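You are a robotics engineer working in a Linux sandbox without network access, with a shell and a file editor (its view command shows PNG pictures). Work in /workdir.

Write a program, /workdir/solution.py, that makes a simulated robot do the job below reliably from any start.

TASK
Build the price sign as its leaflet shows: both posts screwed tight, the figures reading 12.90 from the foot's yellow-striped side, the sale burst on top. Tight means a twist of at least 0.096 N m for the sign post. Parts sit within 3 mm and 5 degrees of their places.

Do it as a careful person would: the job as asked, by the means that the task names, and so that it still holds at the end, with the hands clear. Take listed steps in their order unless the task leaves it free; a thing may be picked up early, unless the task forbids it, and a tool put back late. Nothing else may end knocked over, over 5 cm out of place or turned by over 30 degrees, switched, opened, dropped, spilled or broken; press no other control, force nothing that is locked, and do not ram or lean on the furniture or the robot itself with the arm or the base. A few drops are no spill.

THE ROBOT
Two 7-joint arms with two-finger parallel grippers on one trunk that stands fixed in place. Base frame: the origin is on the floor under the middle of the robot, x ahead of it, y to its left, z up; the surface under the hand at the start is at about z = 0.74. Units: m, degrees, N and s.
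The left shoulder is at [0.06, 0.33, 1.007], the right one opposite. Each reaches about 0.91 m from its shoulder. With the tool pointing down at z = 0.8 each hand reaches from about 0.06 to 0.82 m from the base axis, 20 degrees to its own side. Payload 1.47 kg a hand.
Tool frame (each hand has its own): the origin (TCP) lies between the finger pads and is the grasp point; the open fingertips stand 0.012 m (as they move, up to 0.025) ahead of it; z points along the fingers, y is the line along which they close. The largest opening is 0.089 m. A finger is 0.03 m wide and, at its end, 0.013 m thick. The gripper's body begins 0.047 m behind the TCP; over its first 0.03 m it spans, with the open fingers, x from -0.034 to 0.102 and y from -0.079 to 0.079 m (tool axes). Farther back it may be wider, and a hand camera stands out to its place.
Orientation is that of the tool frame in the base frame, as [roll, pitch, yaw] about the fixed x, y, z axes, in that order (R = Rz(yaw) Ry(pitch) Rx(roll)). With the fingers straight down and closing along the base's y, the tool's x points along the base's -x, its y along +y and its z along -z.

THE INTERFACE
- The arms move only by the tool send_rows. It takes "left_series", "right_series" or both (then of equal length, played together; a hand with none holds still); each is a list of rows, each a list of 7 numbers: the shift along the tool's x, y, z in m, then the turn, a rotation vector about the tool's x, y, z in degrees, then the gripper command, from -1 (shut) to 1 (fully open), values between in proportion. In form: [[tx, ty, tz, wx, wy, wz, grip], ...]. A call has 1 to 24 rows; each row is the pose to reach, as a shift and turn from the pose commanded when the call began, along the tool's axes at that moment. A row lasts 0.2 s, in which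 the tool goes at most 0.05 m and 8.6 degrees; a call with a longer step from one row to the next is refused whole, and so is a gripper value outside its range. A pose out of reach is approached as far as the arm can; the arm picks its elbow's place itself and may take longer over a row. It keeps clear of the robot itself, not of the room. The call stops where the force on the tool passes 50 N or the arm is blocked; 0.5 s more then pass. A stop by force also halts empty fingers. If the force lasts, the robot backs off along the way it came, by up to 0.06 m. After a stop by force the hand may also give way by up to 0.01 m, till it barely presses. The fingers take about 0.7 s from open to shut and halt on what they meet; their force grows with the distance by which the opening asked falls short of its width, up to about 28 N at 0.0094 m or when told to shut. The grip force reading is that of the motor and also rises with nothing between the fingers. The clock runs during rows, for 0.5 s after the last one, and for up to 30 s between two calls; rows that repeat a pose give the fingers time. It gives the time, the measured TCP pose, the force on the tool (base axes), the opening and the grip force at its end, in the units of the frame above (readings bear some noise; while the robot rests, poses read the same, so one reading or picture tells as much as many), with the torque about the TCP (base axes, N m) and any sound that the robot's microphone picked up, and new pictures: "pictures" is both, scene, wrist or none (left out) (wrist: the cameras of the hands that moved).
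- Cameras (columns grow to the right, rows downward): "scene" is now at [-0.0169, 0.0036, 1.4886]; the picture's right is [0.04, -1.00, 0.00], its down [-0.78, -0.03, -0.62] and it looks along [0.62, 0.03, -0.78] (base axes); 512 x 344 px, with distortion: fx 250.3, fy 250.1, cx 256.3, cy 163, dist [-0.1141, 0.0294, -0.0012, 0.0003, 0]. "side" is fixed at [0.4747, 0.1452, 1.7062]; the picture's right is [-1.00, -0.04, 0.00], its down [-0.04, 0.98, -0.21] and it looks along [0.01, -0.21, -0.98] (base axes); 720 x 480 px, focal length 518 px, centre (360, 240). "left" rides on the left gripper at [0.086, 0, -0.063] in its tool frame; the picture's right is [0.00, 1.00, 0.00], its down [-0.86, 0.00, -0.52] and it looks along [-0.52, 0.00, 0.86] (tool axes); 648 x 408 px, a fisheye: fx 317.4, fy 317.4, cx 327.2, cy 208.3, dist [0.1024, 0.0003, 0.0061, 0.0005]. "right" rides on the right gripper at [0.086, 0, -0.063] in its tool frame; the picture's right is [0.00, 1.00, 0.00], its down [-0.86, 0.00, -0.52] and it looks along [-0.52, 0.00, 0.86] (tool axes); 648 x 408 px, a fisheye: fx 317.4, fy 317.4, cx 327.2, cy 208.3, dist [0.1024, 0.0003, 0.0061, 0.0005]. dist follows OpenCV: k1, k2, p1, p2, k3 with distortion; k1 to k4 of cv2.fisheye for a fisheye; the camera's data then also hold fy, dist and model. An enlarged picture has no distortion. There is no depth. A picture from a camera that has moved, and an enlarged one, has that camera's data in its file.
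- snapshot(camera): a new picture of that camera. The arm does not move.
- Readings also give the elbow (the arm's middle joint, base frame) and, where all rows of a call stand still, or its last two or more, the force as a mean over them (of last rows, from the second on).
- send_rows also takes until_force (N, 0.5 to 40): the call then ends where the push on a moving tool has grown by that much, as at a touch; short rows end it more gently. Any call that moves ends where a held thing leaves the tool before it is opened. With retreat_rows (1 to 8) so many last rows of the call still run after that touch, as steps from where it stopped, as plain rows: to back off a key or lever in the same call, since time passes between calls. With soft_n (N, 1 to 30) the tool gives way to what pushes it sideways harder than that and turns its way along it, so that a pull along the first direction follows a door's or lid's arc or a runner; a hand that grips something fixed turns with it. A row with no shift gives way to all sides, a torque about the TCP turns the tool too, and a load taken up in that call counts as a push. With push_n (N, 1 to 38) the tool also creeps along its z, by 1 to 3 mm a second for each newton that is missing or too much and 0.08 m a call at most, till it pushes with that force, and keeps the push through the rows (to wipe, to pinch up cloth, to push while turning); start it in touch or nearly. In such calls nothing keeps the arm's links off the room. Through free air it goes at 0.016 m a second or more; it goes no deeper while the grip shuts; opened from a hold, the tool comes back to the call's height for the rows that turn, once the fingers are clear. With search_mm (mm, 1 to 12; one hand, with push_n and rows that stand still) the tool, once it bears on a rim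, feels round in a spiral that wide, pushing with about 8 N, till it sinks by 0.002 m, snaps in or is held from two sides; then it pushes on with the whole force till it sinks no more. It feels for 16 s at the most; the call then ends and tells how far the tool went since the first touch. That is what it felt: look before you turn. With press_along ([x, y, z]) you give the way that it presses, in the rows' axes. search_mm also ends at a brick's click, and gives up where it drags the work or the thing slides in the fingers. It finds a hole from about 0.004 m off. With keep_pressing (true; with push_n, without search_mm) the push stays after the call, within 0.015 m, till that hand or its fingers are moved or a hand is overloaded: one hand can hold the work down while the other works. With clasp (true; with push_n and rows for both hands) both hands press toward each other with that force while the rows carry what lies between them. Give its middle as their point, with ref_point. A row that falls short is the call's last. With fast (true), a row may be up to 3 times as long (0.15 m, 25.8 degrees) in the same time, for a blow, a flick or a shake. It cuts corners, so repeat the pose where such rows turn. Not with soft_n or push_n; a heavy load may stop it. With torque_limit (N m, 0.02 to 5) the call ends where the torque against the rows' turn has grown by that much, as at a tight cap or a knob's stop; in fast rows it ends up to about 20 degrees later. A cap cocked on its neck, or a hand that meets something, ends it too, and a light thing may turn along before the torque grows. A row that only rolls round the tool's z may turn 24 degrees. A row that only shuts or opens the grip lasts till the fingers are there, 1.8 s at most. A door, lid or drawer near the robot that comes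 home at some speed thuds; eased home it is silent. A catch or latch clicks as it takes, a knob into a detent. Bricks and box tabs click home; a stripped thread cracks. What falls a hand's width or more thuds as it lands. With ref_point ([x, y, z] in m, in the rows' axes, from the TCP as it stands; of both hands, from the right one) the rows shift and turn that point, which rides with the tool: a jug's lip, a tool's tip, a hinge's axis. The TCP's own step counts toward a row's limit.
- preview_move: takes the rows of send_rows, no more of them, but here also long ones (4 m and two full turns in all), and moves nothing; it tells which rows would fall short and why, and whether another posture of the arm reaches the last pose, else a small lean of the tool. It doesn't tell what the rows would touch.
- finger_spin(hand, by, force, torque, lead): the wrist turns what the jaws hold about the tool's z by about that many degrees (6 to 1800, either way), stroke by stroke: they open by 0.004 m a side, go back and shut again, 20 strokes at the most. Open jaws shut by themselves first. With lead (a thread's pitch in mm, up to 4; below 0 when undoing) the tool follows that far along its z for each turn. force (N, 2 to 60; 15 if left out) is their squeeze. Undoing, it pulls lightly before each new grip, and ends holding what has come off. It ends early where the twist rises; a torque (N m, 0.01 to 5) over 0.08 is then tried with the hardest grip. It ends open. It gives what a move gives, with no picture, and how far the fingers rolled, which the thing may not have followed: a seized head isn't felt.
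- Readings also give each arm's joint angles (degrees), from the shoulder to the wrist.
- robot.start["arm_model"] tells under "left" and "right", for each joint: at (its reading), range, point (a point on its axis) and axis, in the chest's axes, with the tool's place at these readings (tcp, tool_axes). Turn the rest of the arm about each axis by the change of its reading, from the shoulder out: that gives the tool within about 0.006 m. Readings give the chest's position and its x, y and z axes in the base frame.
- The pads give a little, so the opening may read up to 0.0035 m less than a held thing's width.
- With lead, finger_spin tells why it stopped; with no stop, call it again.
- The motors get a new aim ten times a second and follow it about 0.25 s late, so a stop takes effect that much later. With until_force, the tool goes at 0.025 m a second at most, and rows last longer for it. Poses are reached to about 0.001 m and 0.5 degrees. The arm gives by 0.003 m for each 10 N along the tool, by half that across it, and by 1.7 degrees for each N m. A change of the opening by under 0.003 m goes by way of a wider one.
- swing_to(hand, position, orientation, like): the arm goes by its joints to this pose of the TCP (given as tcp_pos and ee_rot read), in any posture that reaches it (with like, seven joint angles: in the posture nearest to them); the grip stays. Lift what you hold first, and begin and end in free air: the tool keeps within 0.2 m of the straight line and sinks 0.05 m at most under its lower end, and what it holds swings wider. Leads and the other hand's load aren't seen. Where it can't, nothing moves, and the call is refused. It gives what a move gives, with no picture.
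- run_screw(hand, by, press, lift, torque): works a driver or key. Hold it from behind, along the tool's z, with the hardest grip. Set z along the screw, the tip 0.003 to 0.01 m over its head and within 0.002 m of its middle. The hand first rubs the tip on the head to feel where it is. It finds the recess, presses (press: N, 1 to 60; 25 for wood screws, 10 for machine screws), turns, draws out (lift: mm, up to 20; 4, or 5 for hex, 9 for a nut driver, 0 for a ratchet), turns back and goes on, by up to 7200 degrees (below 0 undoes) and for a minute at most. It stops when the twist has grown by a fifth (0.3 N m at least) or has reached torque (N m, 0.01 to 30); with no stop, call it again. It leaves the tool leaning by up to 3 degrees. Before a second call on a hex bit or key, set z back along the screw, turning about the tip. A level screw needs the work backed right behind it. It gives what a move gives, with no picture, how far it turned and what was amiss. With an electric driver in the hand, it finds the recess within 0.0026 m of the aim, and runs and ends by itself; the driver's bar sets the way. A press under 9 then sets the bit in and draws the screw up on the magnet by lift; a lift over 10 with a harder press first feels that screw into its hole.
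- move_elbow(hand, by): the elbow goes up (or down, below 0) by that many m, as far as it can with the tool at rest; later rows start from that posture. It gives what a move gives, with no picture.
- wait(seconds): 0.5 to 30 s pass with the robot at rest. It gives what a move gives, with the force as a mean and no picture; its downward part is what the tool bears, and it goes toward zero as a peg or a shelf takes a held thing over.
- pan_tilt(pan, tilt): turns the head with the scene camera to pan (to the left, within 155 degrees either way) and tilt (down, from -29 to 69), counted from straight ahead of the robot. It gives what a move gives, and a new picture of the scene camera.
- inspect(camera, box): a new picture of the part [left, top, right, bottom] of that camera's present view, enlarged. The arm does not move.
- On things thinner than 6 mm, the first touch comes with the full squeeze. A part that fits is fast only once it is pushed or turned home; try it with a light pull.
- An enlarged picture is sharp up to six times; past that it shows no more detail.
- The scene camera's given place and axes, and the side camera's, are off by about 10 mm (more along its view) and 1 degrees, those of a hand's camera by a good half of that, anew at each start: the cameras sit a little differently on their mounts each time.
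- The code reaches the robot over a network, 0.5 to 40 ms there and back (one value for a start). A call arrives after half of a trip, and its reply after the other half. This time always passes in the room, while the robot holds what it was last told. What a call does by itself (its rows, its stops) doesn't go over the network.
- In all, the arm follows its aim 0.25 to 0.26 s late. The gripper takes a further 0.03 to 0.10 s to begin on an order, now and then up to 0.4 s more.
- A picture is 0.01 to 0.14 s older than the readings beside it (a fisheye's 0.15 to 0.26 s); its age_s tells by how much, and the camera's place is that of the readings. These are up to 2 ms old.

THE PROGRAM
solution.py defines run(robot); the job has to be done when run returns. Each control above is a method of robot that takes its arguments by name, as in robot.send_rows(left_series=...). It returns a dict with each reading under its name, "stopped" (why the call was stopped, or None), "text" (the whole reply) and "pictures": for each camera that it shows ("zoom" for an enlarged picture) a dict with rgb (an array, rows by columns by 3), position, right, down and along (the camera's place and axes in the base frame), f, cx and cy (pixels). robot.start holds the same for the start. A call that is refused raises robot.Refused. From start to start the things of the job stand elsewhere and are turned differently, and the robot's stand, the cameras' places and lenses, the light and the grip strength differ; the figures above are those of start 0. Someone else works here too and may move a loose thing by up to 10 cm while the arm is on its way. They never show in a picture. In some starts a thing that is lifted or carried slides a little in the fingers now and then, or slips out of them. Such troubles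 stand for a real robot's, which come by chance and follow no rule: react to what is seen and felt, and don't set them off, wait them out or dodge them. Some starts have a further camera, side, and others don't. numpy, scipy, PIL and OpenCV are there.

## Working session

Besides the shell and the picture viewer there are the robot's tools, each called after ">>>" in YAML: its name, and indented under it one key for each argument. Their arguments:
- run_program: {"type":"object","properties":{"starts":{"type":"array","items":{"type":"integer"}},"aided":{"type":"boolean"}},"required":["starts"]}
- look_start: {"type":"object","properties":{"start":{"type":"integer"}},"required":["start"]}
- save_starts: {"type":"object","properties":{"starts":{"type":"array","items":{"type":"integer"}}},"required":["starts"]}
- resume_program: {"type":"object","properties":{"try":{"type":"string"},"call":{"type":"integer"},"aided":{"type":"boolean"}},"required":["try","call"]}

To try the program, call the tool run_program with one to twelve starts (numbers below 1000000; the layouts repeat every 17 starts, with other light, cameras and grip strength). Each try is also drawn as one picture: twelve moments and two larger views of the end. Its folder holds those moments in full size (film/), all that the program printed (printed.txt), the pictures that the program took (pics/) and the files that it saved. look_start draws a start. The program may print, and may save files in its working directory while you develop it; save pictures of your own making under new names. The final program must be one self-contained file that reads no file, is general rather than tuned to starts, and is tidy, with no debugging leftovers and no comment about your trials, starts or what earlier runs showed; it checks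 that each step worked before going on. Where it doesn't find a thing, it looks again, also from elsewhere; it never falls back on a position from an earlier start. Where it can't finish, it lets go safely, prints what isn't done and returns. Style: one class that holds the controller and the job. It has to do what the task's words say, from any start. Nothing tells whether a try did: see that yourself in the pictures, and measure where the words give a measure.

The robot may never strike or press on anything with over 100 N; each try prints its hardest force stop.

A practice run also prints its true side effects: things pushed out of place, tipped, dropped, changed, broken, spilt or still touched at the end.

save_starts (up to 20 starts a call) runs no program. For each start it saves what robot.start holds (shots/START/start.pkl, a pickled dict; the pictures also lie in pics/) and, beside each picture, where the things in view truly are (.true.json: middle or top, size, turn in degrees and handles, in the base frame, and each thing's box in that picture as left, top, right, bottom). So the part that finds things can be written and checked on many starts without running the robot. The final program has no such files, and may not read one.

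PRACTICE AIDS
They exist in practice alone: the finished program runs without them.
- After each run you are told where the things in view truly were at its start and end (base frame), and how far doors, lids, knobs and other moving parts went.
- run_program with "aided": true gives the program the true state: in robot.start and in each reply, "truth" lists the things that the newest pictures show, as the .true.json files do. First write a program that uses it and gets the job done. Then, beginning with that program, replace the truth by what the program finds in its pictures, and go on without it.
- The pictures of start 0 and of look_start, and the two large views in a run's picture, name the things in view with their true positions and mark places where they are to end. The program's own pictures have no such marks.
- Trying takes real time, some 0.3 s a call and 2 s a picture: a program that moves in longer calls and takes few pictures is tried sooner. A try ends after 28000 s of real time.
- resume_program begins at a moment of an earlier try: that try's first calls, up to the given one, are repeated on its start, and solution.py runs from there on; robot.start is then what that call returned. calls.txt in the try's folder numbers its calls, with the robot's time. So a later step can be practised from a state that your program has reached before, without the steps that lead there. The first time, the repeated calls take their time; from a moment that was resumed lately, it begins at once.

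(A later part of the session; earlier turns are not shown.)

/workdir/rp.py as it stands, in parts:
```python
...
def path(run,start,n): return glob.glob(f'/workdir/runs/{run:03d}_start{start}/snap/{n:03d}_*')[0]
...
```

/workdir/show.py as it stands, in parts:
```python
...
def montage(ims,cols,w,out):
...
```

>>> run_program:
  starts: [1005,1006,1007,1008,1009,1010,1011,1012,1013,1014,1015,1016]
  aided: false

```text
start 1005: the program ran to its end; ended at 838 s after 523 calls; force stops 0; side effects: none; picture: runs/031_start1005/film.png
truly, at the start (base frame, m): sign foot middle [0.615, 0.15, 0.754], turned -38.0 degrees; figure rail middle [0.471, 0.038, 0.759], turned -49.0 degrees; figure one tile middle [0.412, -0.007, 0.776], turned -45.0 degrees; figure two tile middle [0.554, -0.149, 0.776], turned -45.0 degrees; figure nine tile middle [0.365, 0.04, 0.776], turned -45.0 degrees; figure zero tile middle [0.46, -0.054, 0.776], turned -45.0 degrees; sale burst middle [0.714, -0.029, 0.812], turned -45.0 degrees; sign post middle [0.401, 0.21, 0.789], turned -45.0 degrees; sign post middle [0.458, 0.267, 0.789], turned -45.0 degrees; figure seven tile middle [0.507, -0.102, 0.776], turned -45.0 degrees; figure five tile middle [0.318, 0.088, 0.776], turned -45.0 degrees; price sign leaflet middle [0.765, 0.26, 0.873], turned -43.0 degrees
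truly, at the end (base frame, m): sign foot middle [0.614, 0.15, 0.754], turned -38.0 degrees; figure rail middle [0.614, 0.15, 0.847], turned -38.0 degrees; figure one tile middle [0.552, 0.198, 0.87], turned -38.0 degrees; figure two tile middle [0.587, 0.171, 0.87], turned -38.0 degrees; figure nine tile middle [0.639, 0.128, 0.87], turned -38.0 degrees; figure zero tile middle [0.674, 0.102, 0.87], turned -38.0 degrees; sale burst middle [0.614, 0.151, 0.907], turned -38.0 degrees; sign post middle [0.661, 0.113, 0.799], turned 120.0 degrees; sign post middle [0.567, 0.187, 0.799], turned -89.0 degrees; figure five tile middle [0.318, 0.088, 0.776], turned -45.0 degrees
truly, parts that move: pink tray left inner wall turns from 90 (shut) to 0 (open) degrees: 0 at the start, 0 to 0 on the way, 0 at the end; pink tray left wall top turns from 90 (shut) to 0 (open) degrees: 0 at the start, 0 to 0 on the way, 0 at the end; pink tray left front ear turns from 90 (shut) to 0 (open) degrees: 0 at the start, 0 to 0 on the way, 0 at the end; pink tray left outer wall turns from 90 (shut) to 0 (open) degrees: 0 at the start, 0 to 0 on the way, 0 at the end; pink tray left back ear turns from 90 (shut) to 0 (open) degrees: 0 at the start, 0 to 0 on the way, 0 at the end
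The sign is built.

start 1006: the program ran to its end; ended at 1062 s after 683 calls; force stops 0; side effects: none; picture: runs/031_start1006/film.png
truly, at the start (base frame, m): sign foot middle [0.606, 0.095, 0.754], turned -64.0 degrees; figure rail middle [0.635, -0.127, 0.759], turned 125.0 degrees; figure one tile middle [0.448, -0.042, 0.776], turned -45.0 degrees; figure two tile middle [0.59, -0.184, 0.776], turned -45.0 degrees; figure nine tile middle [0.4, 0.005, 0.776], turned -45.0 degrees; figure zero tile middle [0.495, -0.09, 0.776], turned -45.0 degrees; sale burst middle [0.749, -0.064, 0.812], turned -45.0 degrees; sign post middle [0.436, 0.175, 0.789], turned -45.0 degrees; sign post middle [0.493, 0.231, 0.789], turned -45.0 degrees; figure seven tile middle [0.542, -0.137, 0.776], turned -45.0 degrees; figure five tile middle [0.353, 0.052, 0.776], turned -45.0 degrees; price sign leaflet middle [0.761, 0.265, 0.873], turned -45.0 degrees
truly, at the end (base frame, m): sign foot middle [0.603, 0.096, 0.754], turned -65.0 degrees; figure rail middle [0.602, 0.096, 0.847], turned 116.0 degrees; figure one tile middle [0.569, 0.166, 0.87], turned -64.0 degrees; figure two tile middle [0.587, 0.127, 0.87], turned -64.0 degrees; figure nine tile middle [0.617, 0.066, 0.87], turned -64.0 degrees; figure zero tile middle [0.635, 0.025, 0.87], turned -64.0 degrees; sale burst middle [0.603, 0.096, 0.907], turned -64.0 degrees; sign post middle [0.628, 0.041, 0.799], turned -40.0 degrees; sign post middle [0.577, 0.15, 0.799], turned -112.0 degrees; figure five tile middle [0.353, 0.052, 0.776], turned -45.0 degrees
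truly, parts that move: pink tray left inner wall turns from 90 (shut) to 0 (open) degrees: 0 at the start, 0 to 0 on the way, 0 at the end; pink tray left wall top turns from 90 (shut) to 0 (open) degrees: 0 at the start, 0 to 0 on the way, 0 at the end; pink tray left front ear turns from 90 (shut) to 0 (open) degrees: 0 at the start, 0 to 0 on the way, 0 at the end; pink tray left outer wall turns from 90 (shut) to 0 (open) degrees: 0 at the start, 0 to 0 on the way, 0 at the end; pink tray left back ear turns from 90 (shut) to 0 (open) degrees: 0 at the start, 0 to 0 on the way, 0 at the end
The sign is built.

start 1007: the program ran to its end; ended at 973 s after 582 calls; force stops 0; side effects: none; picture: runs/031_start1007/film.png
truly, at the start (base frame, m): sign foot middle [0.709, 0.167, 0.754], turned -37.0 degrees; figure rail middle [0.699, -0.025, 0.759], turned -67.0 degrees; figure one tile middle [0.554, -0.007, 0.776], turned -45.0 degrees; figure two tile middle [0.696, -0.149, 0.776], turned -45.0 degrees; figure nine tile middle [0.506, 0.04, 0.776], turned -45.0 degrees; figure zero tile middle [0.601, -0.054, 0.776], turned -45.0 degrees; sale burst middle [0.855, -0.029, 0.812], turned -45.0 degrees; sign post middle [0.542, 0.21, 0.789], turned -45.0 degrees; sign post middle [0.599, 0.267, 0.789], turned -45.0 degrees; figure seven tile middle [0.648, -0.102, 0.776], turned -45.0 degrees; figure five tile middle [0.459, 0.088, 0.776], turned -45.0 degrees
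truly, at the end (base frame, m): sign foot middle [0.658, 0.101, 0.754], turned 9.0 degrees; figure rail middle [0.658, 0.1, 0.847], turned 9.0 degrees; figure one tile middle [0.581, 0.088, 0.87], turned 9.0 degrees; figure two tile middle [0.624, 0.095, 0.87], turned 9.0 degrees; figure nine tile middle [0.691, 0.105, 0.87], turned 9.0 degrees; figure zero tile middle [0.735, 0.112, 0.87], turned 9.0 degrees; sale burst middle [0.658, 0.099, 0.907], turned 9.0 degrees; sign post middle [0.717, 0.11, 0.799], turned -103.0 degrees; sign post middle [0.598, 0.091, 0.799], turned -63.0 degrees
truly, parts that move: pink tray left inner wall turns from 90 (shut) to 0 (open) degrees: 0 at the start, 0 to 0 on the way, 0 at the end; pink tray left wall top turns from 90 (shut) to 0 (open) degrees: 0 at the start, 0 to 0 on the way, 0 at the end; pink tray left front ear turns from 90 (shut) to 0 (open) degrees: 0 at the start, 0 to 0 on the way, 0 at the end; pink tray left outer wall turns from 90 (shut) to 0 (open) degrees: 0 at the start, 0 to 0 on the way, 0 at the end; pink tray left back ear turns from 90 (shut) to 0 (open) degrees: 0 at the start, 0 to 0 on the way, 0 at the end
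The sign is built.

start 1008: the program ran to its end; ended at 885 s after 548 calls; force stops 0; side effects: none; picture: runs/031_start1008/film.png
truly, at the start (base frame, m): sign foot middle [0.633, 0.057, 0.754], turned 105.0 degrees; figure rail middle [0.537, -0.015, 0.759], turned 136.0 degrees; figure one tile middle [0.483, -0.078, 0.776], turned -45.0 degrees; figure two tile middle [0.625, -0.22, 0.776], turned -45.0 degrees; figure nine tile middle [0.436, -0.03, 0.776], turned -45.0 degrees; figure zero tile middle [0.53, -0.125, 0.776], turned -45.0 degrees; sale burst middle [0.784, -0.099, 0.812], turned -45.0 degrees; sign post middle [0.472, 0.139, 0.789], turned -45.0 degrees; sign post middle [0.528, 0.196, 0.789], turned -45.0 degrees; figure seven tile middle [0.578, -0.172, 0.776], turned -45.0 degrees; figure five tile middle [0.388, 0.017, 0.776], turned -45.0 degrees
truly, at the end (base frame, m): sign foot middle [0.633, 0.057, 0.754], turned 105.0 degrees; figure rail middle [0.633, 0.056, 0.847], turned 106.0 degrees; figure one tile middle [0.654, -0.019, 0.87], turned 106.0 degrees; figure two tile middle [0.642, 0.024, 0.87], turned 106.0 degrees; figure nine tile middle [0.625, 0.089, 0.87], turned 106.0 degrees; figure zero tile middle [0.612, 0.132, 0.87], turned 105.0 degrees; sale burst middle [0.633, 0.056, 0.907], turned -75.0 degrees; sign post middle [0.617, 0.115, 0.799], turned -161.0 degrees; sign post middle [0.648, -0.001, 0.799], turned -96.0 degrees
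truly, parts that move: pink tray left inner wall turns from 90 (shut) to 0 (open) degrees: 0 at the start, 0 to 0 on the way, 0 at the end; pink tray left wall top turns from 90 (shut) to 0 (open) degrees: 0 at the start, 0 to 0 on the way, 0 at the end; pink tray left front ear turns from 90 (shut) to 0 (open) degrees: 0 at the start, 0 to 0 on the way, 0 at the end; pink tray left outer wall turns from 90 (shut) to 0 (open) degrees: 0 at the start, 0 to 0 on the way, 0 at the end; pink tray left back ear turns from 90 (shut) to 0 (open) degrees: 0 at the start, 0 to 0 on the way, 0 at the end
The sign is built.

start 1009: the program ran to its end; ended at 884 s after 531 calls; force stops 0; side effects: none; picture: runs/031_start1009/film.png
truly, at the start (base frame, m): sign foot middle [0.641, 0.114, 0.754], turned 104.0 degrees; figure rail middle [0.393, 0.205, 0.759], turned 51.0 degrees; figure one tile middle [0.518, 0.028, 0.776], turned -45.0 degrees; figure two tile middle [0.661, -0.114, 0.776], turned -45.0 degrees; figure nine tile middle [0.471, 0.076, 0.776], turned -45.0 degrees; figure zero tile middle [0.566, -0.019, 0.776], turned -45.0 degrees; sale burst middle [0.82, 0.007, 0.812], turned -45.0 degrees; sign post middle [0.507, 0.245, 0.789], turned -45.0 degrees; sign post middle [0.564, 0.302, 0.789], turned -45.0 degrees; figure five tile middle [0.424, 0.123, 0.776], turned -45.0 degrees; figure seven tile middle [0.613, -0.066, 0.776], turned -45.0 degrees; price sign leaflet middle [0.809, 0.311, 0.873], turned -38.0 degrees
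truly, at the end (base frame, m): sign foot middle [0.641, 0.114, 0.754], turned 104.0 degrees; figure rail middle [0.641, 0.114, 0.847], turned 104.0 degrees; figure one tile middle [0.66, 0.038, 0.87], turned 104.0 degrees; figure two tile middle [0.65, 0.081, 0.87], turned 104.0 degrees; figure nine tile middle [0.633, 0.147, 0.87], turned 104.0 degrees; figure zero tile middle [0.622, 0.19, 0.87], turned 104.0 degrees; sale burst middle [0.641, 0.114, 0.907], turned -76.0 degrees; sign post middle [0.626, 0.172, 0.799], turned -159.0 degrees; sign post middle [0.656, 0.056, 0.799], turned -69.0 degrees; figure five tile middle [0.424, 0.123, 0.776], turned -45.0 degrees
truly, parts that move: pink tray left inner wall turns from 90 (shut) to 0 (open) degrees: 0 at the start, 0 to 0 on the way, 0 at the end; pink tray left wall top turns from 90 (shut) to 0 (open) degrees: 0 at the start, 0 to 0 on the way, 0 at the end; pink tray left front ear turns from 90 (shut) to 0 (open) degrees: 0 at the start, 0 to 0 on the way, 0 at the end; pink tray left outer wall turns from 90 (shut) to 0 (open) degrees: 0 at the start, 0 to 0 on the way, 0 at the end; pink tray left back ear turns from 90 (shut) to 0 (open) degrees: 0 at the start, 0 to 0 on the way, 0 at the end
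The sign is built.

start 1010: the program ran to its end; ended at 3929 s after 2219 calls; force stops 0; side effects: none; picture: runs/031_start1010/film.png
truly, at the start (base frame, m): sign foot middle [0.676, 0.051, 0.754], turned -60.0 degrees; figure rail middle [0.551, -0.017, 0.759], turned -57.0 degrees; figure one tile middle [0.483, -0.078, 0.776], turned -45.0 degrees; figure two tile middle [0.625, -0.22, 0.776], turned -45.0 degrees; figure nine tile middle [0.436, -0.03, 0.776], turned -45.0 degrees; figure zero tile middle [0.53, -0.125, 0.776], turned -45.0 degrees; sale burst middle [0.784, -0.099, 0.812], turned -45.0 degrees; sign post middle [0.472, 0.139, 0.789], turned -45.0 degrees; sign post middle [0.528, 0.196, 0.789], turned -45.0 degrees; figure seven tile middle [0.578, -0.172, 0.776], turned -45.0 degrees; figure five tile middle [0.388, 0.017, 0.776], turned -45.0 degrees
truly, at the end (base frame, m): sign foot middle [0.647, 0.095, 0.754], turned -59.0 degrees; figure rail middle [0.648, 0.094, 0.847], turned -59.0 degrees; figure one tile middle [0.588, 0.211, 0.742], turned -59.0 degrees; figure two tile middle [0.596, 0.051, 0.742], turned 28.0 degrees; figure nine tile middle [0.436, -0.03, 0.776], turned -45.0 degrees; figure zero tile middle [0.53, -0.125, 0.776], turned -45.0 degrees; sale burst middle [0.784, -0.099, 0.812], turned -45.0 degrees; sign post middle [0.678, 0.044, 0.799], turned -111.0 degrees; sign post middle [0.616, 0.146, 0.799], turned -114.0 degrees
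truly, parts that move: pink tray left inner wall turns from 90 (shut) to 0 (open) degrees: 0 at the start, 0 to 0 on the way, 0 at the end; pink tray left wall top turns from 90 (shut) to 0 (open) degrees: 0 at the start, 0 to 0 on the way, 0 at the end; pink tray left front ear turns from 90 (shut) to 0 (open) degrees: 0 at the start, 0 to 0 on the way, 0 at the end; pink tray left outer wall turns from 90 (shut) to 0 (open) degrees: 0 at the start, 0 to 0 on the way, 0 at the end; pink tray left back ear turns from 90 (shut) to 0 (open) degrees: 0 at the start, 0 to 0 on the way, 0 at the end
Not done, because the parts do not stay in their places. Still to be fitted: tile 1, tile 2, tile 9, tile 0, burst.

start 1011: the program ran to its end; ended at 946 s after 564 calls; force stops 0; side effects: none; picture: runs/031_start1011/film.png
truly, at the start (base frame, m): sign foot middle [0.654, 0.106, 0.754], turned -41.0 degrees; figure rail middle [0.767, -0.195, 0.759], turned -134.0 degrees; figure one tile middle [0.518, -0.042, 0.776], turned -45.0 degrees; figure two tile middle [0.661, -0.184, 0.776], turned -45.0 degrees; figure nine tile middle [0.471, 0.005, 0.776], turned -45.0 degrees; figure zero tile middle [0.566, -0.09, 0.776], turned -45.0 degrees; sale burst middle [0.82, -0.064, 0.812], turned -45.0 degrees; sign post middle [0.507, 0.175, 0.789], turned -45.0 degrees; sign post middle [0.564, 0.231, 0.789], turned -45.0 degrees; figure seven tile middle [0.613, -0.137, 0.776], turned -45.0 degrees; figure five tile middle [0.424, 0.052, 0.776], turned -45.0 degrees
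truly, at the end (base frame, m): sign foot middle [0.653, 0.108, 0.754], turned -40.0 degrees; figure rail middle [0.652, 0.108, 0.847], turned 140.0 degrees; figure one tile middle [0.592, 0.158, 0.87], turned -40.0 degrees; figure two tile middle [0.626, 0.13, 0.87], turned -40.0 degrees; figure nine tile middle [0.678, 0.086, 0.87], turned -40.0 degrees; figure zero tile middle [0.711, 0.057, 0.87], turned -40.0 degrees; sale burst middle [0.651, 0.107, 0.907], turned -40.0 degrees; sign post middle [0.698, 0.069, 0.799], turned -98.0 degrees; sign post middle [0.607, 0.147, 0.799], turned -93.0 degrees
truly, parts that move: pink tray left inner wall turns from 90 (shut) to 0 (open) degrees: 0 at the start, 0 to 0 on the way, 0 at the end; pink tray left wall top turns from 90 (shut) to 0 (open) degrees: 0 at the start, 0 to 0 on the way, 0 at the end; pink tray left front ear turns from 90 (shut) to 0 (open) degrees: 0 at the start, 0 to 0 on the way, 0 at the end; pink tray left outer wall turns from 90 (shut) to 0 (open) degrees: 0 at the start, 0 to 0 on the way, 0 at the end; pink tray front wall turns from 90 (shut) to 0 (open) degrees: 0 at the start, 0 to 0 on the way, 0 at the end; pink tray left back ear turns from 90 (shut) to 0 (open) degrees: 0 at the start, 0 to 0 on the way, 0 at the end
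The sign is built.

start 1012: the program ran to its end; ended at 904 s after 554 calls; force stops 0; side effects: none; picture: runs/031_start1012/film.png
truly, at the start (base frame, m): sign foot middle [0.52, 0.064, 0.754], turned 54.0 degrees; figure rail middle [0.708, -0.154, 0.759], turned -41.0 degrees; figure one tile middle [0.483, -0.078, 0.776], turned -45.0 degrees; figure two tile middle [0.625, -0.22, 0.776], turned -45.0 degrees; figure nine tile middle [0.436, -0.03, 0.776], turned -45.0 degrees; figure zero tile middle [0.53, -0.125, 0.776], turned -45.0 degrees; sale burst middle [0.784, -0.099, 0.812], turned -45.0 degrees; sign post middle [0.472, 0.139, 0.789], turned -45.0 degrees; sign post middle [0.528, 0.196, 0.789], turned -45.0 degrees; figure five tile middle [0.388, 0.017, 0.776], turned -45.0 degrees; figure seven tile middle [0.578, -0.172, 0.776], turned -45.0 degrees
truly, at the end (base frame, m): sign foot middle [0.519, 0.065, 0.754], turned 55.0 degrees; figure rail middle [0.519, 0.064, 0.847], turned 55.0 degrees; figure one tile middle [0.474, 0.0, 0.87], turned 55.0 degrees; figure two tile middle [0.499, 0.037, 0.87], turned 55.0 degrees; figure nine tile middle [0.539, 0.091, 0.87], turned 54.0 degrees; figure zero tile middle [0.565, 0.128, 0.87], turned 55.0 degrees; sale burst middle [0.519, 0.064, 0.907], turned 54.0 degrees; sign post middle [0.554, 0.114, 0.799], turned 3.0 degrees; sign post middle [0.484, 0.016, 0.799], turned 152.0 degrees
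truly, parts that move: pink tray left inner wall turns from 90 (shut) to 0 (open) degrees: 0 at the start, 0 to 0 on the way, 0 at the end; pink tray left wall top turns from 90 (shut) to 0 (open) degrees: 0 at the start, 0 to 0 on the way, 0 at the end; pink tray left front ear turns from 90 (shut) to 0 (open) degrees: 0 at the start, 0 to 0 on the way, 0 at the end; pink tray left outer wall turns from 90 (shut) to 0 (open) degrees: 0 at the start, 0 to 0 on the way, 0 at the end; pink tray left back ear turns from 90 (shut) to 0 (open) degrees: 0 at the start, 0 to 0 on the way, 0 at the end
The sign is built.

start 1013: the program ran to its end; ended at 1042 s after 614 calls; force stops 0; side effects: none; picture: runs/031_start1013/film.png
truly, at the start (base frame, m): sign foot middle [0.646, 0.058, 0.754], turned -39.0 degrees; figure rail middle [0.615, -0.12, 0.759], turned -65.0 degrees; figure one tile middle [0.448, -0.113, 0.776], turned -45.0 degrees; figure two tile middle [0.59, -0.255, 0.776], turned -45.0 degrees; figure nine tile middle [0.4, -0.066, 0.776], turned -45.0 degrees; figure zero tile middle [0.495, -0.16, 0.776], turned -45.0 degrees; sale burst middle [0.749, -0.135, 0.812], turned -45.0 degrees; sign post middle [0.436, 0.104, 0.789], turned -45.0 degrees; sign post middle [0.493, 0.161, 0.789], turned -45.0 degrees; figure seven tile middle [0.542, -0.208, 0.776], turned -45.0 degrees; figure five tile middle [0.353, -0.018, 0.776], turned -45.0 degrees; price sign leaflet middle [0.778, 0.17, 0.873], turned -45.0 degrees
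truly, at the end (base frame, m): sign foot middle [0.612, 0.059, 0.754], turned -27.0 degrees; figure rail middle [0.613, 0.059, 0.847], turned -27.0 degrees; figure one tile middle [0.542, 0.092, 0.87], turned -27.0 degrees; figure two tile middle [0.582, 0.072, 0.87], turned -27.0 degrees; figure nine tile middle [0.642, 0.042, 0.87], turned -27.0 degrees; figure zero tile middle [0.682, 0.022, 0.87], turned -27.0 degrees; sale burst middle [0.613, 0.06, 0.907], turned -27.0 degrees; sign post middle [0.666, 0.032, 0.799], turned -78.0 degrees; sign post middle [0.559, 0.086, 0.799], turned -79.0 degrees; figure seven tile middle [0.542, -0.208, 0.776], turned -45.0 degrees
truly, parts that move: pink tray left inner wall turns from 90 (shut) to 0 (open) degrees: 0 at the start, 0 to 0 on the way, 0 at the end; pink tray left wall top turns from 90 (shut) to 0 (open) degrees: 0 at the start, 0 to 0 on the way, 0 at the end; pink tray left outer wall turns from 90 (shut) to 0 (open) degrees: 0 at the start, 0 to 0 on the way, 0 at the end; pink tray left front ear turns from 90 (shut) to 0 (open) degrees: 0 at the start, 0 to 0 on the way, 0 at the end; pink tray left back ear turns from 90 (shut) to 0 (open) degrees: 0 at the start, 0 to 0 on the way, 0 at the end
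The sign is built.

start 1014: the program ran to its end; ended at 950 s after 550 calls; force stops 0; side effects: none; picture: runs/031_start1014/film.png
truly, at the start (base frame, m): sign foot middle [0.689, 0.127, 0.754], turned 142.0 degrees; figure rail middle [0.645, 0.013, 0.759], turned 125.0 degrees; figure one tile middle [0.518, -0.042, 0.776], turned -45.0 degrees; figure two tile middle [0.661, -0.184, 0.776], turned -45.0 degrees; figure nine tile middle [0.471, 0.005, 0.776], turned -45.0 degrees; figure zero tile middle [0.566, -0.09, 0.776], turned -45.0 degrees; sale burst middle [0.82, -0.064, 0.812], turned -45.0 degrees; sign post middle [0.507, 0.175, 0.789], turned -45.0 degrees; sign post middle [0.564, 0.231, 0.789], turned -45.0 degrees; figure five tile middle [0.424, 0.052, 0.776], turned -45.0 degrees; figure seven tile middle [0.613, -0.137, 0.776], turned -45.0 degrees; price sign leaflet middle [0.818, 0.273, 0.873], turned -42.0 degrees
truly, at the end (base frame, m): sign foot middle [0.641, 0.105, 0.754], turned 111.0 degrees; figure rail middle [0.641, 0.105, 0.847], turned 111.0 degrees; figure one tile middle [0.669, 0.033, 0.87], turned 111.0 degrees; figure two tile middle [0.654, 0.074, 0.87], turned 112.0 degrees; figure nine tile middle [0.63, 0.137, 0.87], turned 111.0 degrees; figure zero tile middle [0.614, 0.179, 0.87], turned 111.0 degrees; sale burst middle [0.642, 0.106, 0.907], turned -69.0 degrees; sign post middle [0.619, 0.161, 0.799], turned -151.0 degrees; sign post middle [0.662, 0.049, 0.799], turned -150.0 degrees
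truly, parts that move: pink tray left inner wall turns from 90 (shut) to 0 (open) degrees: 0 at the start, 0 to 0 on the way, 0 at the end; pink tray left wall top turns from 90 (shut) to 0 (open) degrees: 0 at the start, 0 to 0 on the way, 0 at the end; pink tray left outer wall turns from 90 (shut) to 0 (open) degrees: 0 at the start, 0 to 0 on the way, 0 at the end; pink tray left front ear turns from 90 (shut) to 0 (open) degrees: 0 at the start, 0 to 0 on the way, 0 at the end; pink tray left back ear turns from 90 (shut) to 0 (open) degrees: 0 at the start, 0 to 0 on the way, 0 at the end
The sign is built.

start 1015: the program ran to its end; ended at 876 s after 521 calls; force stops 0; side effects: none; picture: runs/031_start1015/film.png
truly, at the start (base frame, m): sign foot middle [0.628, 0.076, 0.754], turned 165.0 degrees; figure rail middle [0.76, -0.141, 0.759], turned -73.0 degrees; figure one tile middle [0.518, -0.042, 0.776], turned -45.0 degrees; figure two tile middle [0.661, -0.184, 0.776], turned -45.0 degrees; figure nine tile middle [0.471, 0.005, 0.776], turned -45.0 degrees; figure zero tile middle [0.566, -0.09, 0.776], turned -45.0 degrees; sale burst middle [0.82, -0.064, 0.812], turned -45.0 degrees; sign post middle [0.507, 0.175, 0.789], turned -45.0 degrees; sign post middle [0.564, 0.231, 0.789], turned -45.0 degrees; figure five tile middle [0.424, 0.052, 0.776], turned -45.0 degrees; price sign leaflet middle [0.814, 0.259, 0.873], turned -39.0 degrees; figure seven tile middle [0.613, -0.137, 0.776], turned -45.0 degrees
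truly, at the end (base frame, m): sign foot middle [0.627, 0.076, 0.754], turned 165.0 degrees; figure rail middle [0.627, 0.076, 0.847], turned 165.0 degrees; figure one tile middle [0.702, 0.056, 0.87], turned 165.0 degrees; figure two tile middle [0.66, 0.067, 0.87], turned 165.0 degrees; figure nine tile middle [0.594, 0.086, 0.87], turned 165.0 degrees; figure zero tile middle [0.552, 0.097, 0.87], turned 165.0 degrees; sale burst middle [0.626, 0.075, 0.907], turned -15.0 degrees; sign post middle [0.569, 0.092, 0.799], turned 112.0 degrees; sign post middle [0.685, 0.061, 0.799], turned 115.0 degrees
truly, parts that move: pink tray left inner wall turns from 90 (shut) to 0 (open) degrees: 0 at the start, 0 to 0 on the way, 0 at the end; pink tray left wall top turns from 90 (shut) to 0 (open) degrees: 0 at the start, 0 to 0 on the way, 0 at the end; pink tray left front ear turns from 90 (shut) to 0 (open) degrees: 0 at the start, 0 to 0 on the way, 0 at the end; pink tray left outer wall turns from 90 (shut) to 0 (open) degrees: 0 at the start, 0 to 0 on the way, 0 at the end; pink tray left back ear turns from 90 (shut) to 0 (open) degrees: 0 at the start, 0 to 0 on the way, 0 at the end
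The sign is built.

start 1016: the program ran to its end; ended at 814 s after 509 calls; force stops 0; side effects: none; picture: runs/031_start1016/film.png
truly, at the start (base frame, m): sign foot middle [0.575, 0.06, 0.754], turned -50.0 degrees; figure rail middle [0.586, -0.132, 0.759], turned 144.0 degrees; figure one tile middle [0.412, -0.078, 0.776], turned -45.0 degrees; figure two tile middle [0.554, -0.22, 0.776], turned -45.0 degrees; figure nine tile middle [0.365, -0.03, 0.776], turned -45.0 degrees; figure zero tile middle [0.46, -0.125, 0.776], turned -45.0 degrees; sale burst middle [0.714, -0.099, 0.812], turned -45.0 degrees; sign post middle [0.401, 0.139, 0.789], turned -45.0 degrees; sign post middle [0.457, 0.196, 0.789], turned -45.0 degrees; figure seven tile middle [0.507, -0.172, 0.776], turned -45.0 degrees; figure five tile middle [0.318, 0.017, 0.776], turned -45.0 degrees; price sign leaflet middle [0.709, 0.204, 0.873], turned -36.0 degrees; pink tray left inner wall middle [0.765, -0.316, 0.741], turned to 0.0 degrees (shut 90.0, open 0.0)
truly, at the end (base frame, m): sign foot middle [0.575, 0.06, 0.754], turned -49.0 degrees; figure rail middle [0.575, 0.059, 0.847], turned -49.0 degrees; figure one tile middle [0.523, 0.118, 0.87], turned -49.0 degrees; figure two tile middle [0.552, 0.084, 0.87], turned -49.0 degrees; figure nine tile middle [0.596, 0.032, 0.87], turned -49.0 degrees; figure zero tile middle [0.625, -0.001, 0.87], turned -49.0 degrees; sale burst middle [0.575, 0.059, 0.907], turned -49.0 degrees; sign post middle [0.614, 0.014, 0.799], turned -102.0 degrees; sign post middle [0.536, 0.105, 0.799], turned 48.0 degrees; figure seven tile middle [0.507, -0.172, 0.776], turned -45.0 degrees
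truly, parts that move: pink tray left inner wall turns from 90 (shut) to 0 (open) degrees: 0 at the start, 0 to 0 on the way, 0 at the end; pink tray left wall top turns from 90 (shut) to 0 (open) degrees: 0 at the start, 0 to 0 on the way, 0 at the end; pink tray left outer wall turns from 90 (shut) to 0 (open) degrees: 0 at the start, 0 to 0 on the way, 0 at the end; pink tray left front ear turns from 90 (shut) to 0 (open) degrees: 0 at the start, 0 to 0 on the way, 0 at the end; pink tray left back ear turns from 90 (shut) to 0 (open) degrees: 0 at the start, 0 to 0 on the way, 0 at the end
The sign is built.
```

```bash
cd /workdir; ls runs/031_start1010 | head; ls runs/031_start1010/pics | wc -l; wc -l runs/031_start1010/calls.txt; sed -n 1,5p runs/031_start1010/calls.txt | cut -c1-250; cat runs/031_start1010/printed.txt; cmp solution.py v31.py
```

```text
calls.txt
film
film.png
pics
printed.txt
solution.py
636
2217 runs/031_start1010/calls.txt
1 1.9 s swing_to
2 2.6 s send_rows
3 4.5 s swing_to
4 5.2 s send_rows
5 6.3 s pan_tilt
Not done, because the parts do not stay in their places. Still to be fitted: tile 1, tile 2, tile 9, tile 0, burst.
```

View /workdir/runs/031_start1010/film.png

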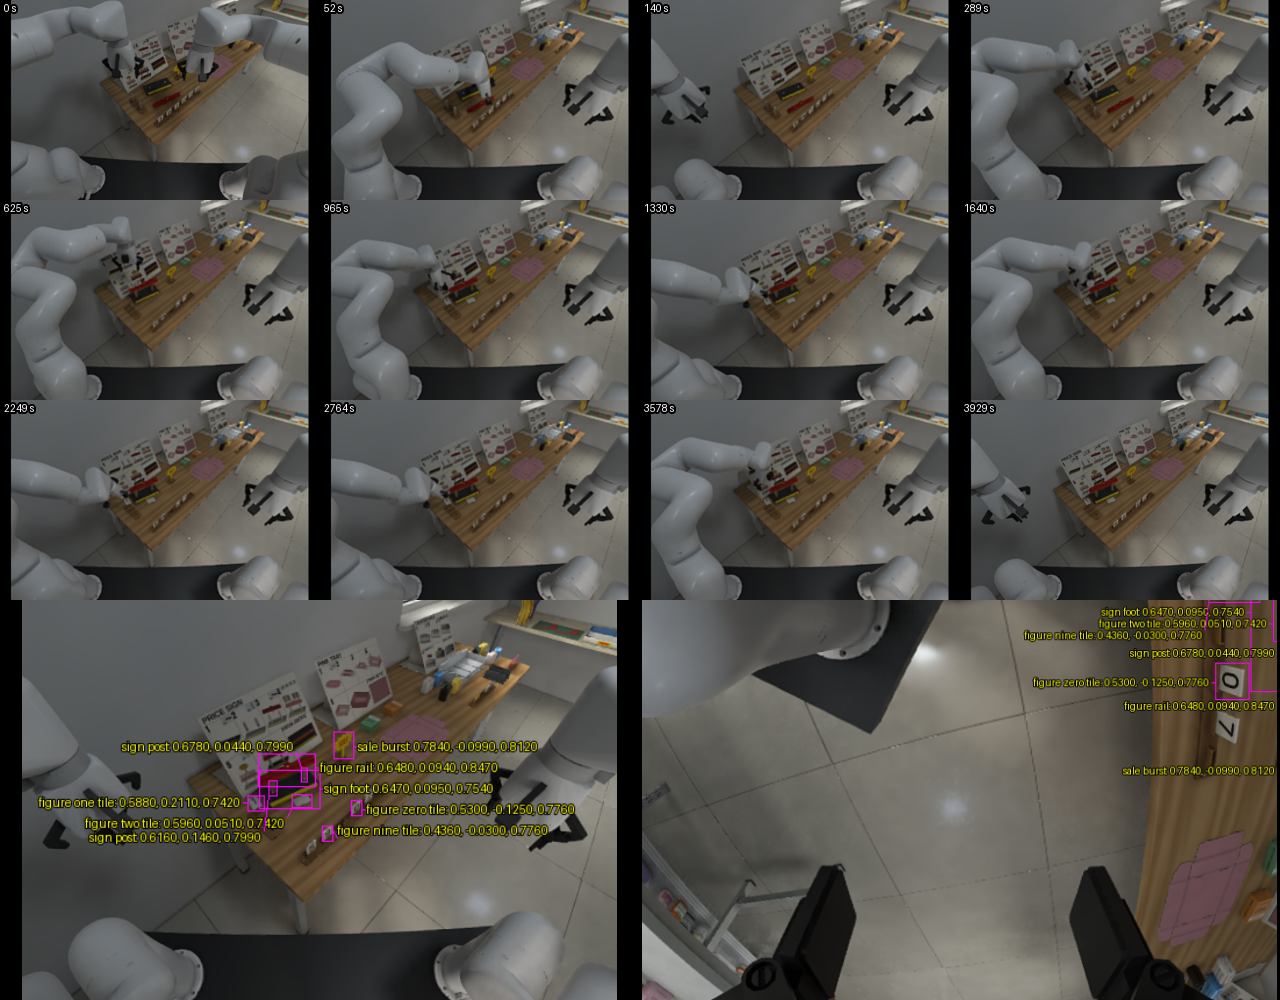

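```bash
cd /workdir; ls runs/031_start1010/pics | sed -n '1,6p;200,210p'; cat runs/031_start1010/pics/$(ls runs/031_start1010/pics | grep json | sed -n 60p) | head -c 900; echo; awk '{print $4}' runs/031_start1010/calls.txt | sort | uniq -c; awk '$4=="pan_tilt"||$4=="finger_spin"{printf "%s:%s:%s ",$1,$2,$4}' runs/031_start1010/calls.txt; ls runs/031_start1010/film; cat show.py
```

```text
000_left.json
000_left.png
000_right.json
000_right.png
000_scene.json
000_scene.png
1309_zoom.png
130_zoom.json
130_zoom.png
1313_zoom.json
1313_zoom.png
1333_zoom.json
1333_zoom.png
1338_zoom.json
1338_zoom.png
1342_zoom.json
1342_zoom.png
{"position": [0.4396, 0.2677, 0.8529], "right": [0.3383, 0.9411, -0.0021], "down": [0.4974, -0.1769, 0.8493], "along": [0.7988, -0.2883, -0.528], "f": 774.4, "cx": 338.6, "cy": 343.0, "age_s": 0.187}
      3 finger_spin
    310 inspect
      4 pan_tilt
   1566 send_rows
    334 swing_to
5:6.3:pan_tilt 7:8.3:pan_tilt 73:80.2:pan_tilt 113:120.7:pan_tilt 169:274.0:finger_spin 209:389.8:finger_spin 210:408.7:finger_spin 00_0s.png
01_52s.png
02_140s.png
03_289s.png
04_625s.png
05_965s.png
06_1330s.png
07_1640s.png
08_2249s.png
09_2764s.png
10_3578s.png
11_3929s.png
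import sys,pickle,cv2,numpy as np
def montage(ims,cols,w,out):
    L=[]
    for name,im in ims:
        im=np.ascontiguousarray(im[:,:,::-1]); k=w/im.shape[1]; im=cv2.resize(im,(w,int(im.shape[0]*k)),interpolation=cv2.INTER_AREA if k<1 else cv2.INTER_CUBIC)
        cv2.putText(im,str(name),(5,16),0,0.5,(0,255,255),1); L.append(im)
    rows=[]
    for i in range(0,len(L),cols):
        r=L[i:i+cols]; h=max(a.shape[0] for a in r)
        r=[np.pad(a,((0,h-a.shape[0]),(0,0),(0,0))) for a in r]; r+=[r[0]*0]*(cols-len(r)); rows.append(np.hstack(r))
    cv2.imwrite(out,np.vstack(rows))
if __name__=='__main__':
    out,cols,w,tags=sys.argv[1],int(sys.argv[2]),int(sys.argv[3]),sys.argv[4].split(',')
    ims=[]
    for d in sys.argv[5:]:
        for i,r in enumerate(pickle.load(open(f'/workdir/runs/{d}/rec.pkl','rb'))):
            if r['tag'] in tags or tags==['all'] or str(i) in tags: ims.append((f"{d[-7:]} {i} {r['tag']}",r['pic']['rgb']))
    montage(ims,cols,w,'/workdir/my/'+out)
```

```bash
cd /workdir; cat > pm.py <<'EOF'
"""montage of a run's pictures: pm.py dir first last cols w out"""
import sys,glob,cv2,os
from show import montage
d,a,b,cols,w,out=sys.argv[1:7]
fs=sorted(glob.glob(f'/workdir/runs/{d}/pics/*_zoom.png'),key=lambda f:int(os.path.basename(f).split('_')[0]))
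n=lambda f:int(os.path.basename(f).split('_')[0])
montage([(n(f),cv2.imread(f)[:,:,::-1]) for f in fs if int(a)<=n(f)<=int(b)],int(cols),int(w),'/workdir/my/'+out)
EOF
python pm.py 031_start1010 255 560 9 210 a.png; sed -n 255,560p runs/031_start1010/calls.txt | awk '$4=="inspect"{printf "%s:%s ",$1,$2}'
```

```text
258:464.4 261:467.6 264:470.0 267:476.0 281:498.1 282:498.2 283:498.3 298:517.2 301:521.9 304:526.7 307:533.0 323:557.1 324:557.2 325:557.2 340:585.2 343:589.8 346:593.3 350:597.2 355:606.8 358:609.0 361:615.0 364:621.4 367:626.0 370:629.3 373:636.7 376:641.2 392:662.4 393:662.4 394:662.5 407:683.0 410:687.5 413:691.0 417:695.2 422:706.1 425:708.0 428:712.8 431:719.5 434:723.4 437:727.9 440:730.9 443:738.0 446:743.0 450:750.7 465:773.8 470:783.0 475:796.7 488:812.3 491:817.5 495:822.4 509:840.7 510:840.8 523:856.7 526:862.6 529:866.5 534:876.3 537:878.9 556:915.2 
```

View /workdir/my/a.png

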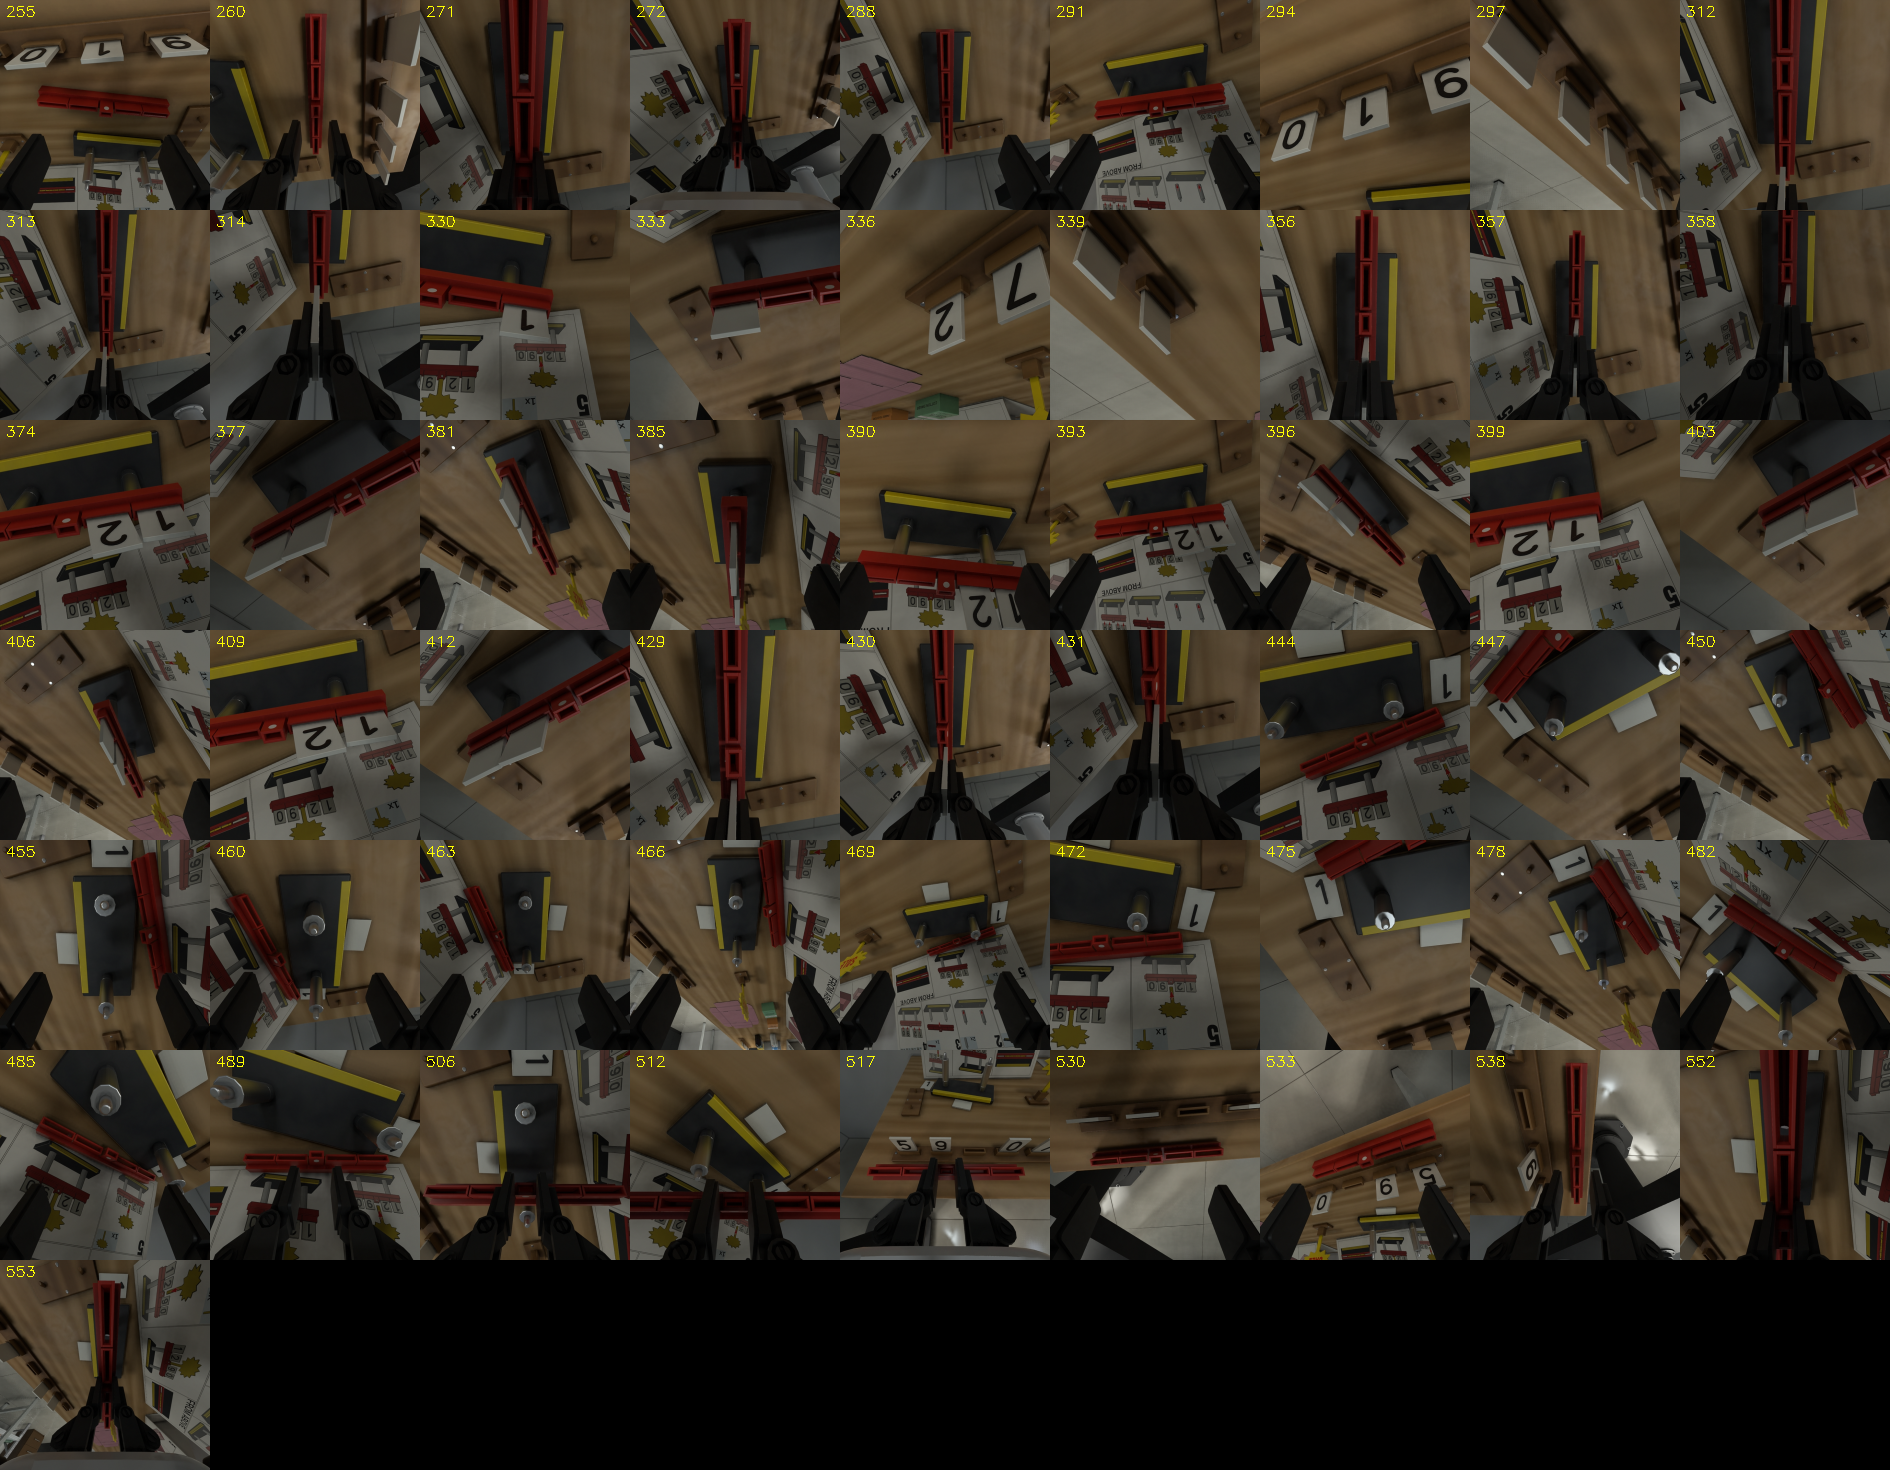

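```bash
cd /workdir; python pm.py 031_start1010 356 444 5 380 a.png; sed -n 323,410p runs/031_start1010/calls.txt | awk '{printf "%s:%s:%s ",$1,$2,substr($4,1,3)}'
```

```text
323:557.1:ins 324:557.2:ins 325:557.2:ins 326:558.7:sen 327:559.6:sen 328:561.5:sen 329:562.4:sen 330:563.3:sen 331:564.7:sen 332:565.8:sen 333:576.7:sen 334:577.8:sen 335:578.9:sen 336:580.6:sen 337:583.0:swi 338:583.7:sen 339:585.2:sen 340:585.2:ins 341:589.1:swi 342:589.8:sen 343:589.8:ins 344:592.6:swi 345:593.3:sen 346:593.3:ins 347:595.2:sen 348:596.5:swi 349:597.2:sen 350:597.2:ins 351:598.6:sen 352:603.8:swi 353:604.5:sen 354:606.8:sen 355:606.8:ins 356:608.3:swi 357:609.0:sen 358:609.0:ins 359:614.3:swi 360:615.0:sen 361:615.0:ins 362:620.7:swi 363:621.4:sen 364:621.4:ins 365:625.3:swi 366:626.0:sen 367:626.0:ins 368:628.6:swi 369:629.3:sen 370:629.3:ins 371:636.0:swi 372:636.7:sen 373:636.7:ins 374:640.5:swi 375:641.2:sen 376:641.2:ins 377:642.9:sen 378:645.0:swi 379:645.7:sen 380:648.0:sen 381:649.1:sen 382:651.2:sen 383:652.1:sen 384:653.0:sen 385:653.9:sen 386:655.4:sen 387:657.1:sen 388:658.5:sen 389:659.4:swi 390:660.0:sen 391:662.4:sen 392:662.4:ins 393:662.4:ins 394:662.5:ins 395:663.5:sen 396:665.4:sen 397:666.3:sen 398:667.2:sen 399:672.3:sen 400:673.4:sen 401:674.7:sen 402:676.4:sen 403:677.9:sen 404:680.6:swi 405:681.3:sen 406:683.0:sen 407:683.0:ins 408:686.8:swi 409:687.5:sen 410:687.5:ins 
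```

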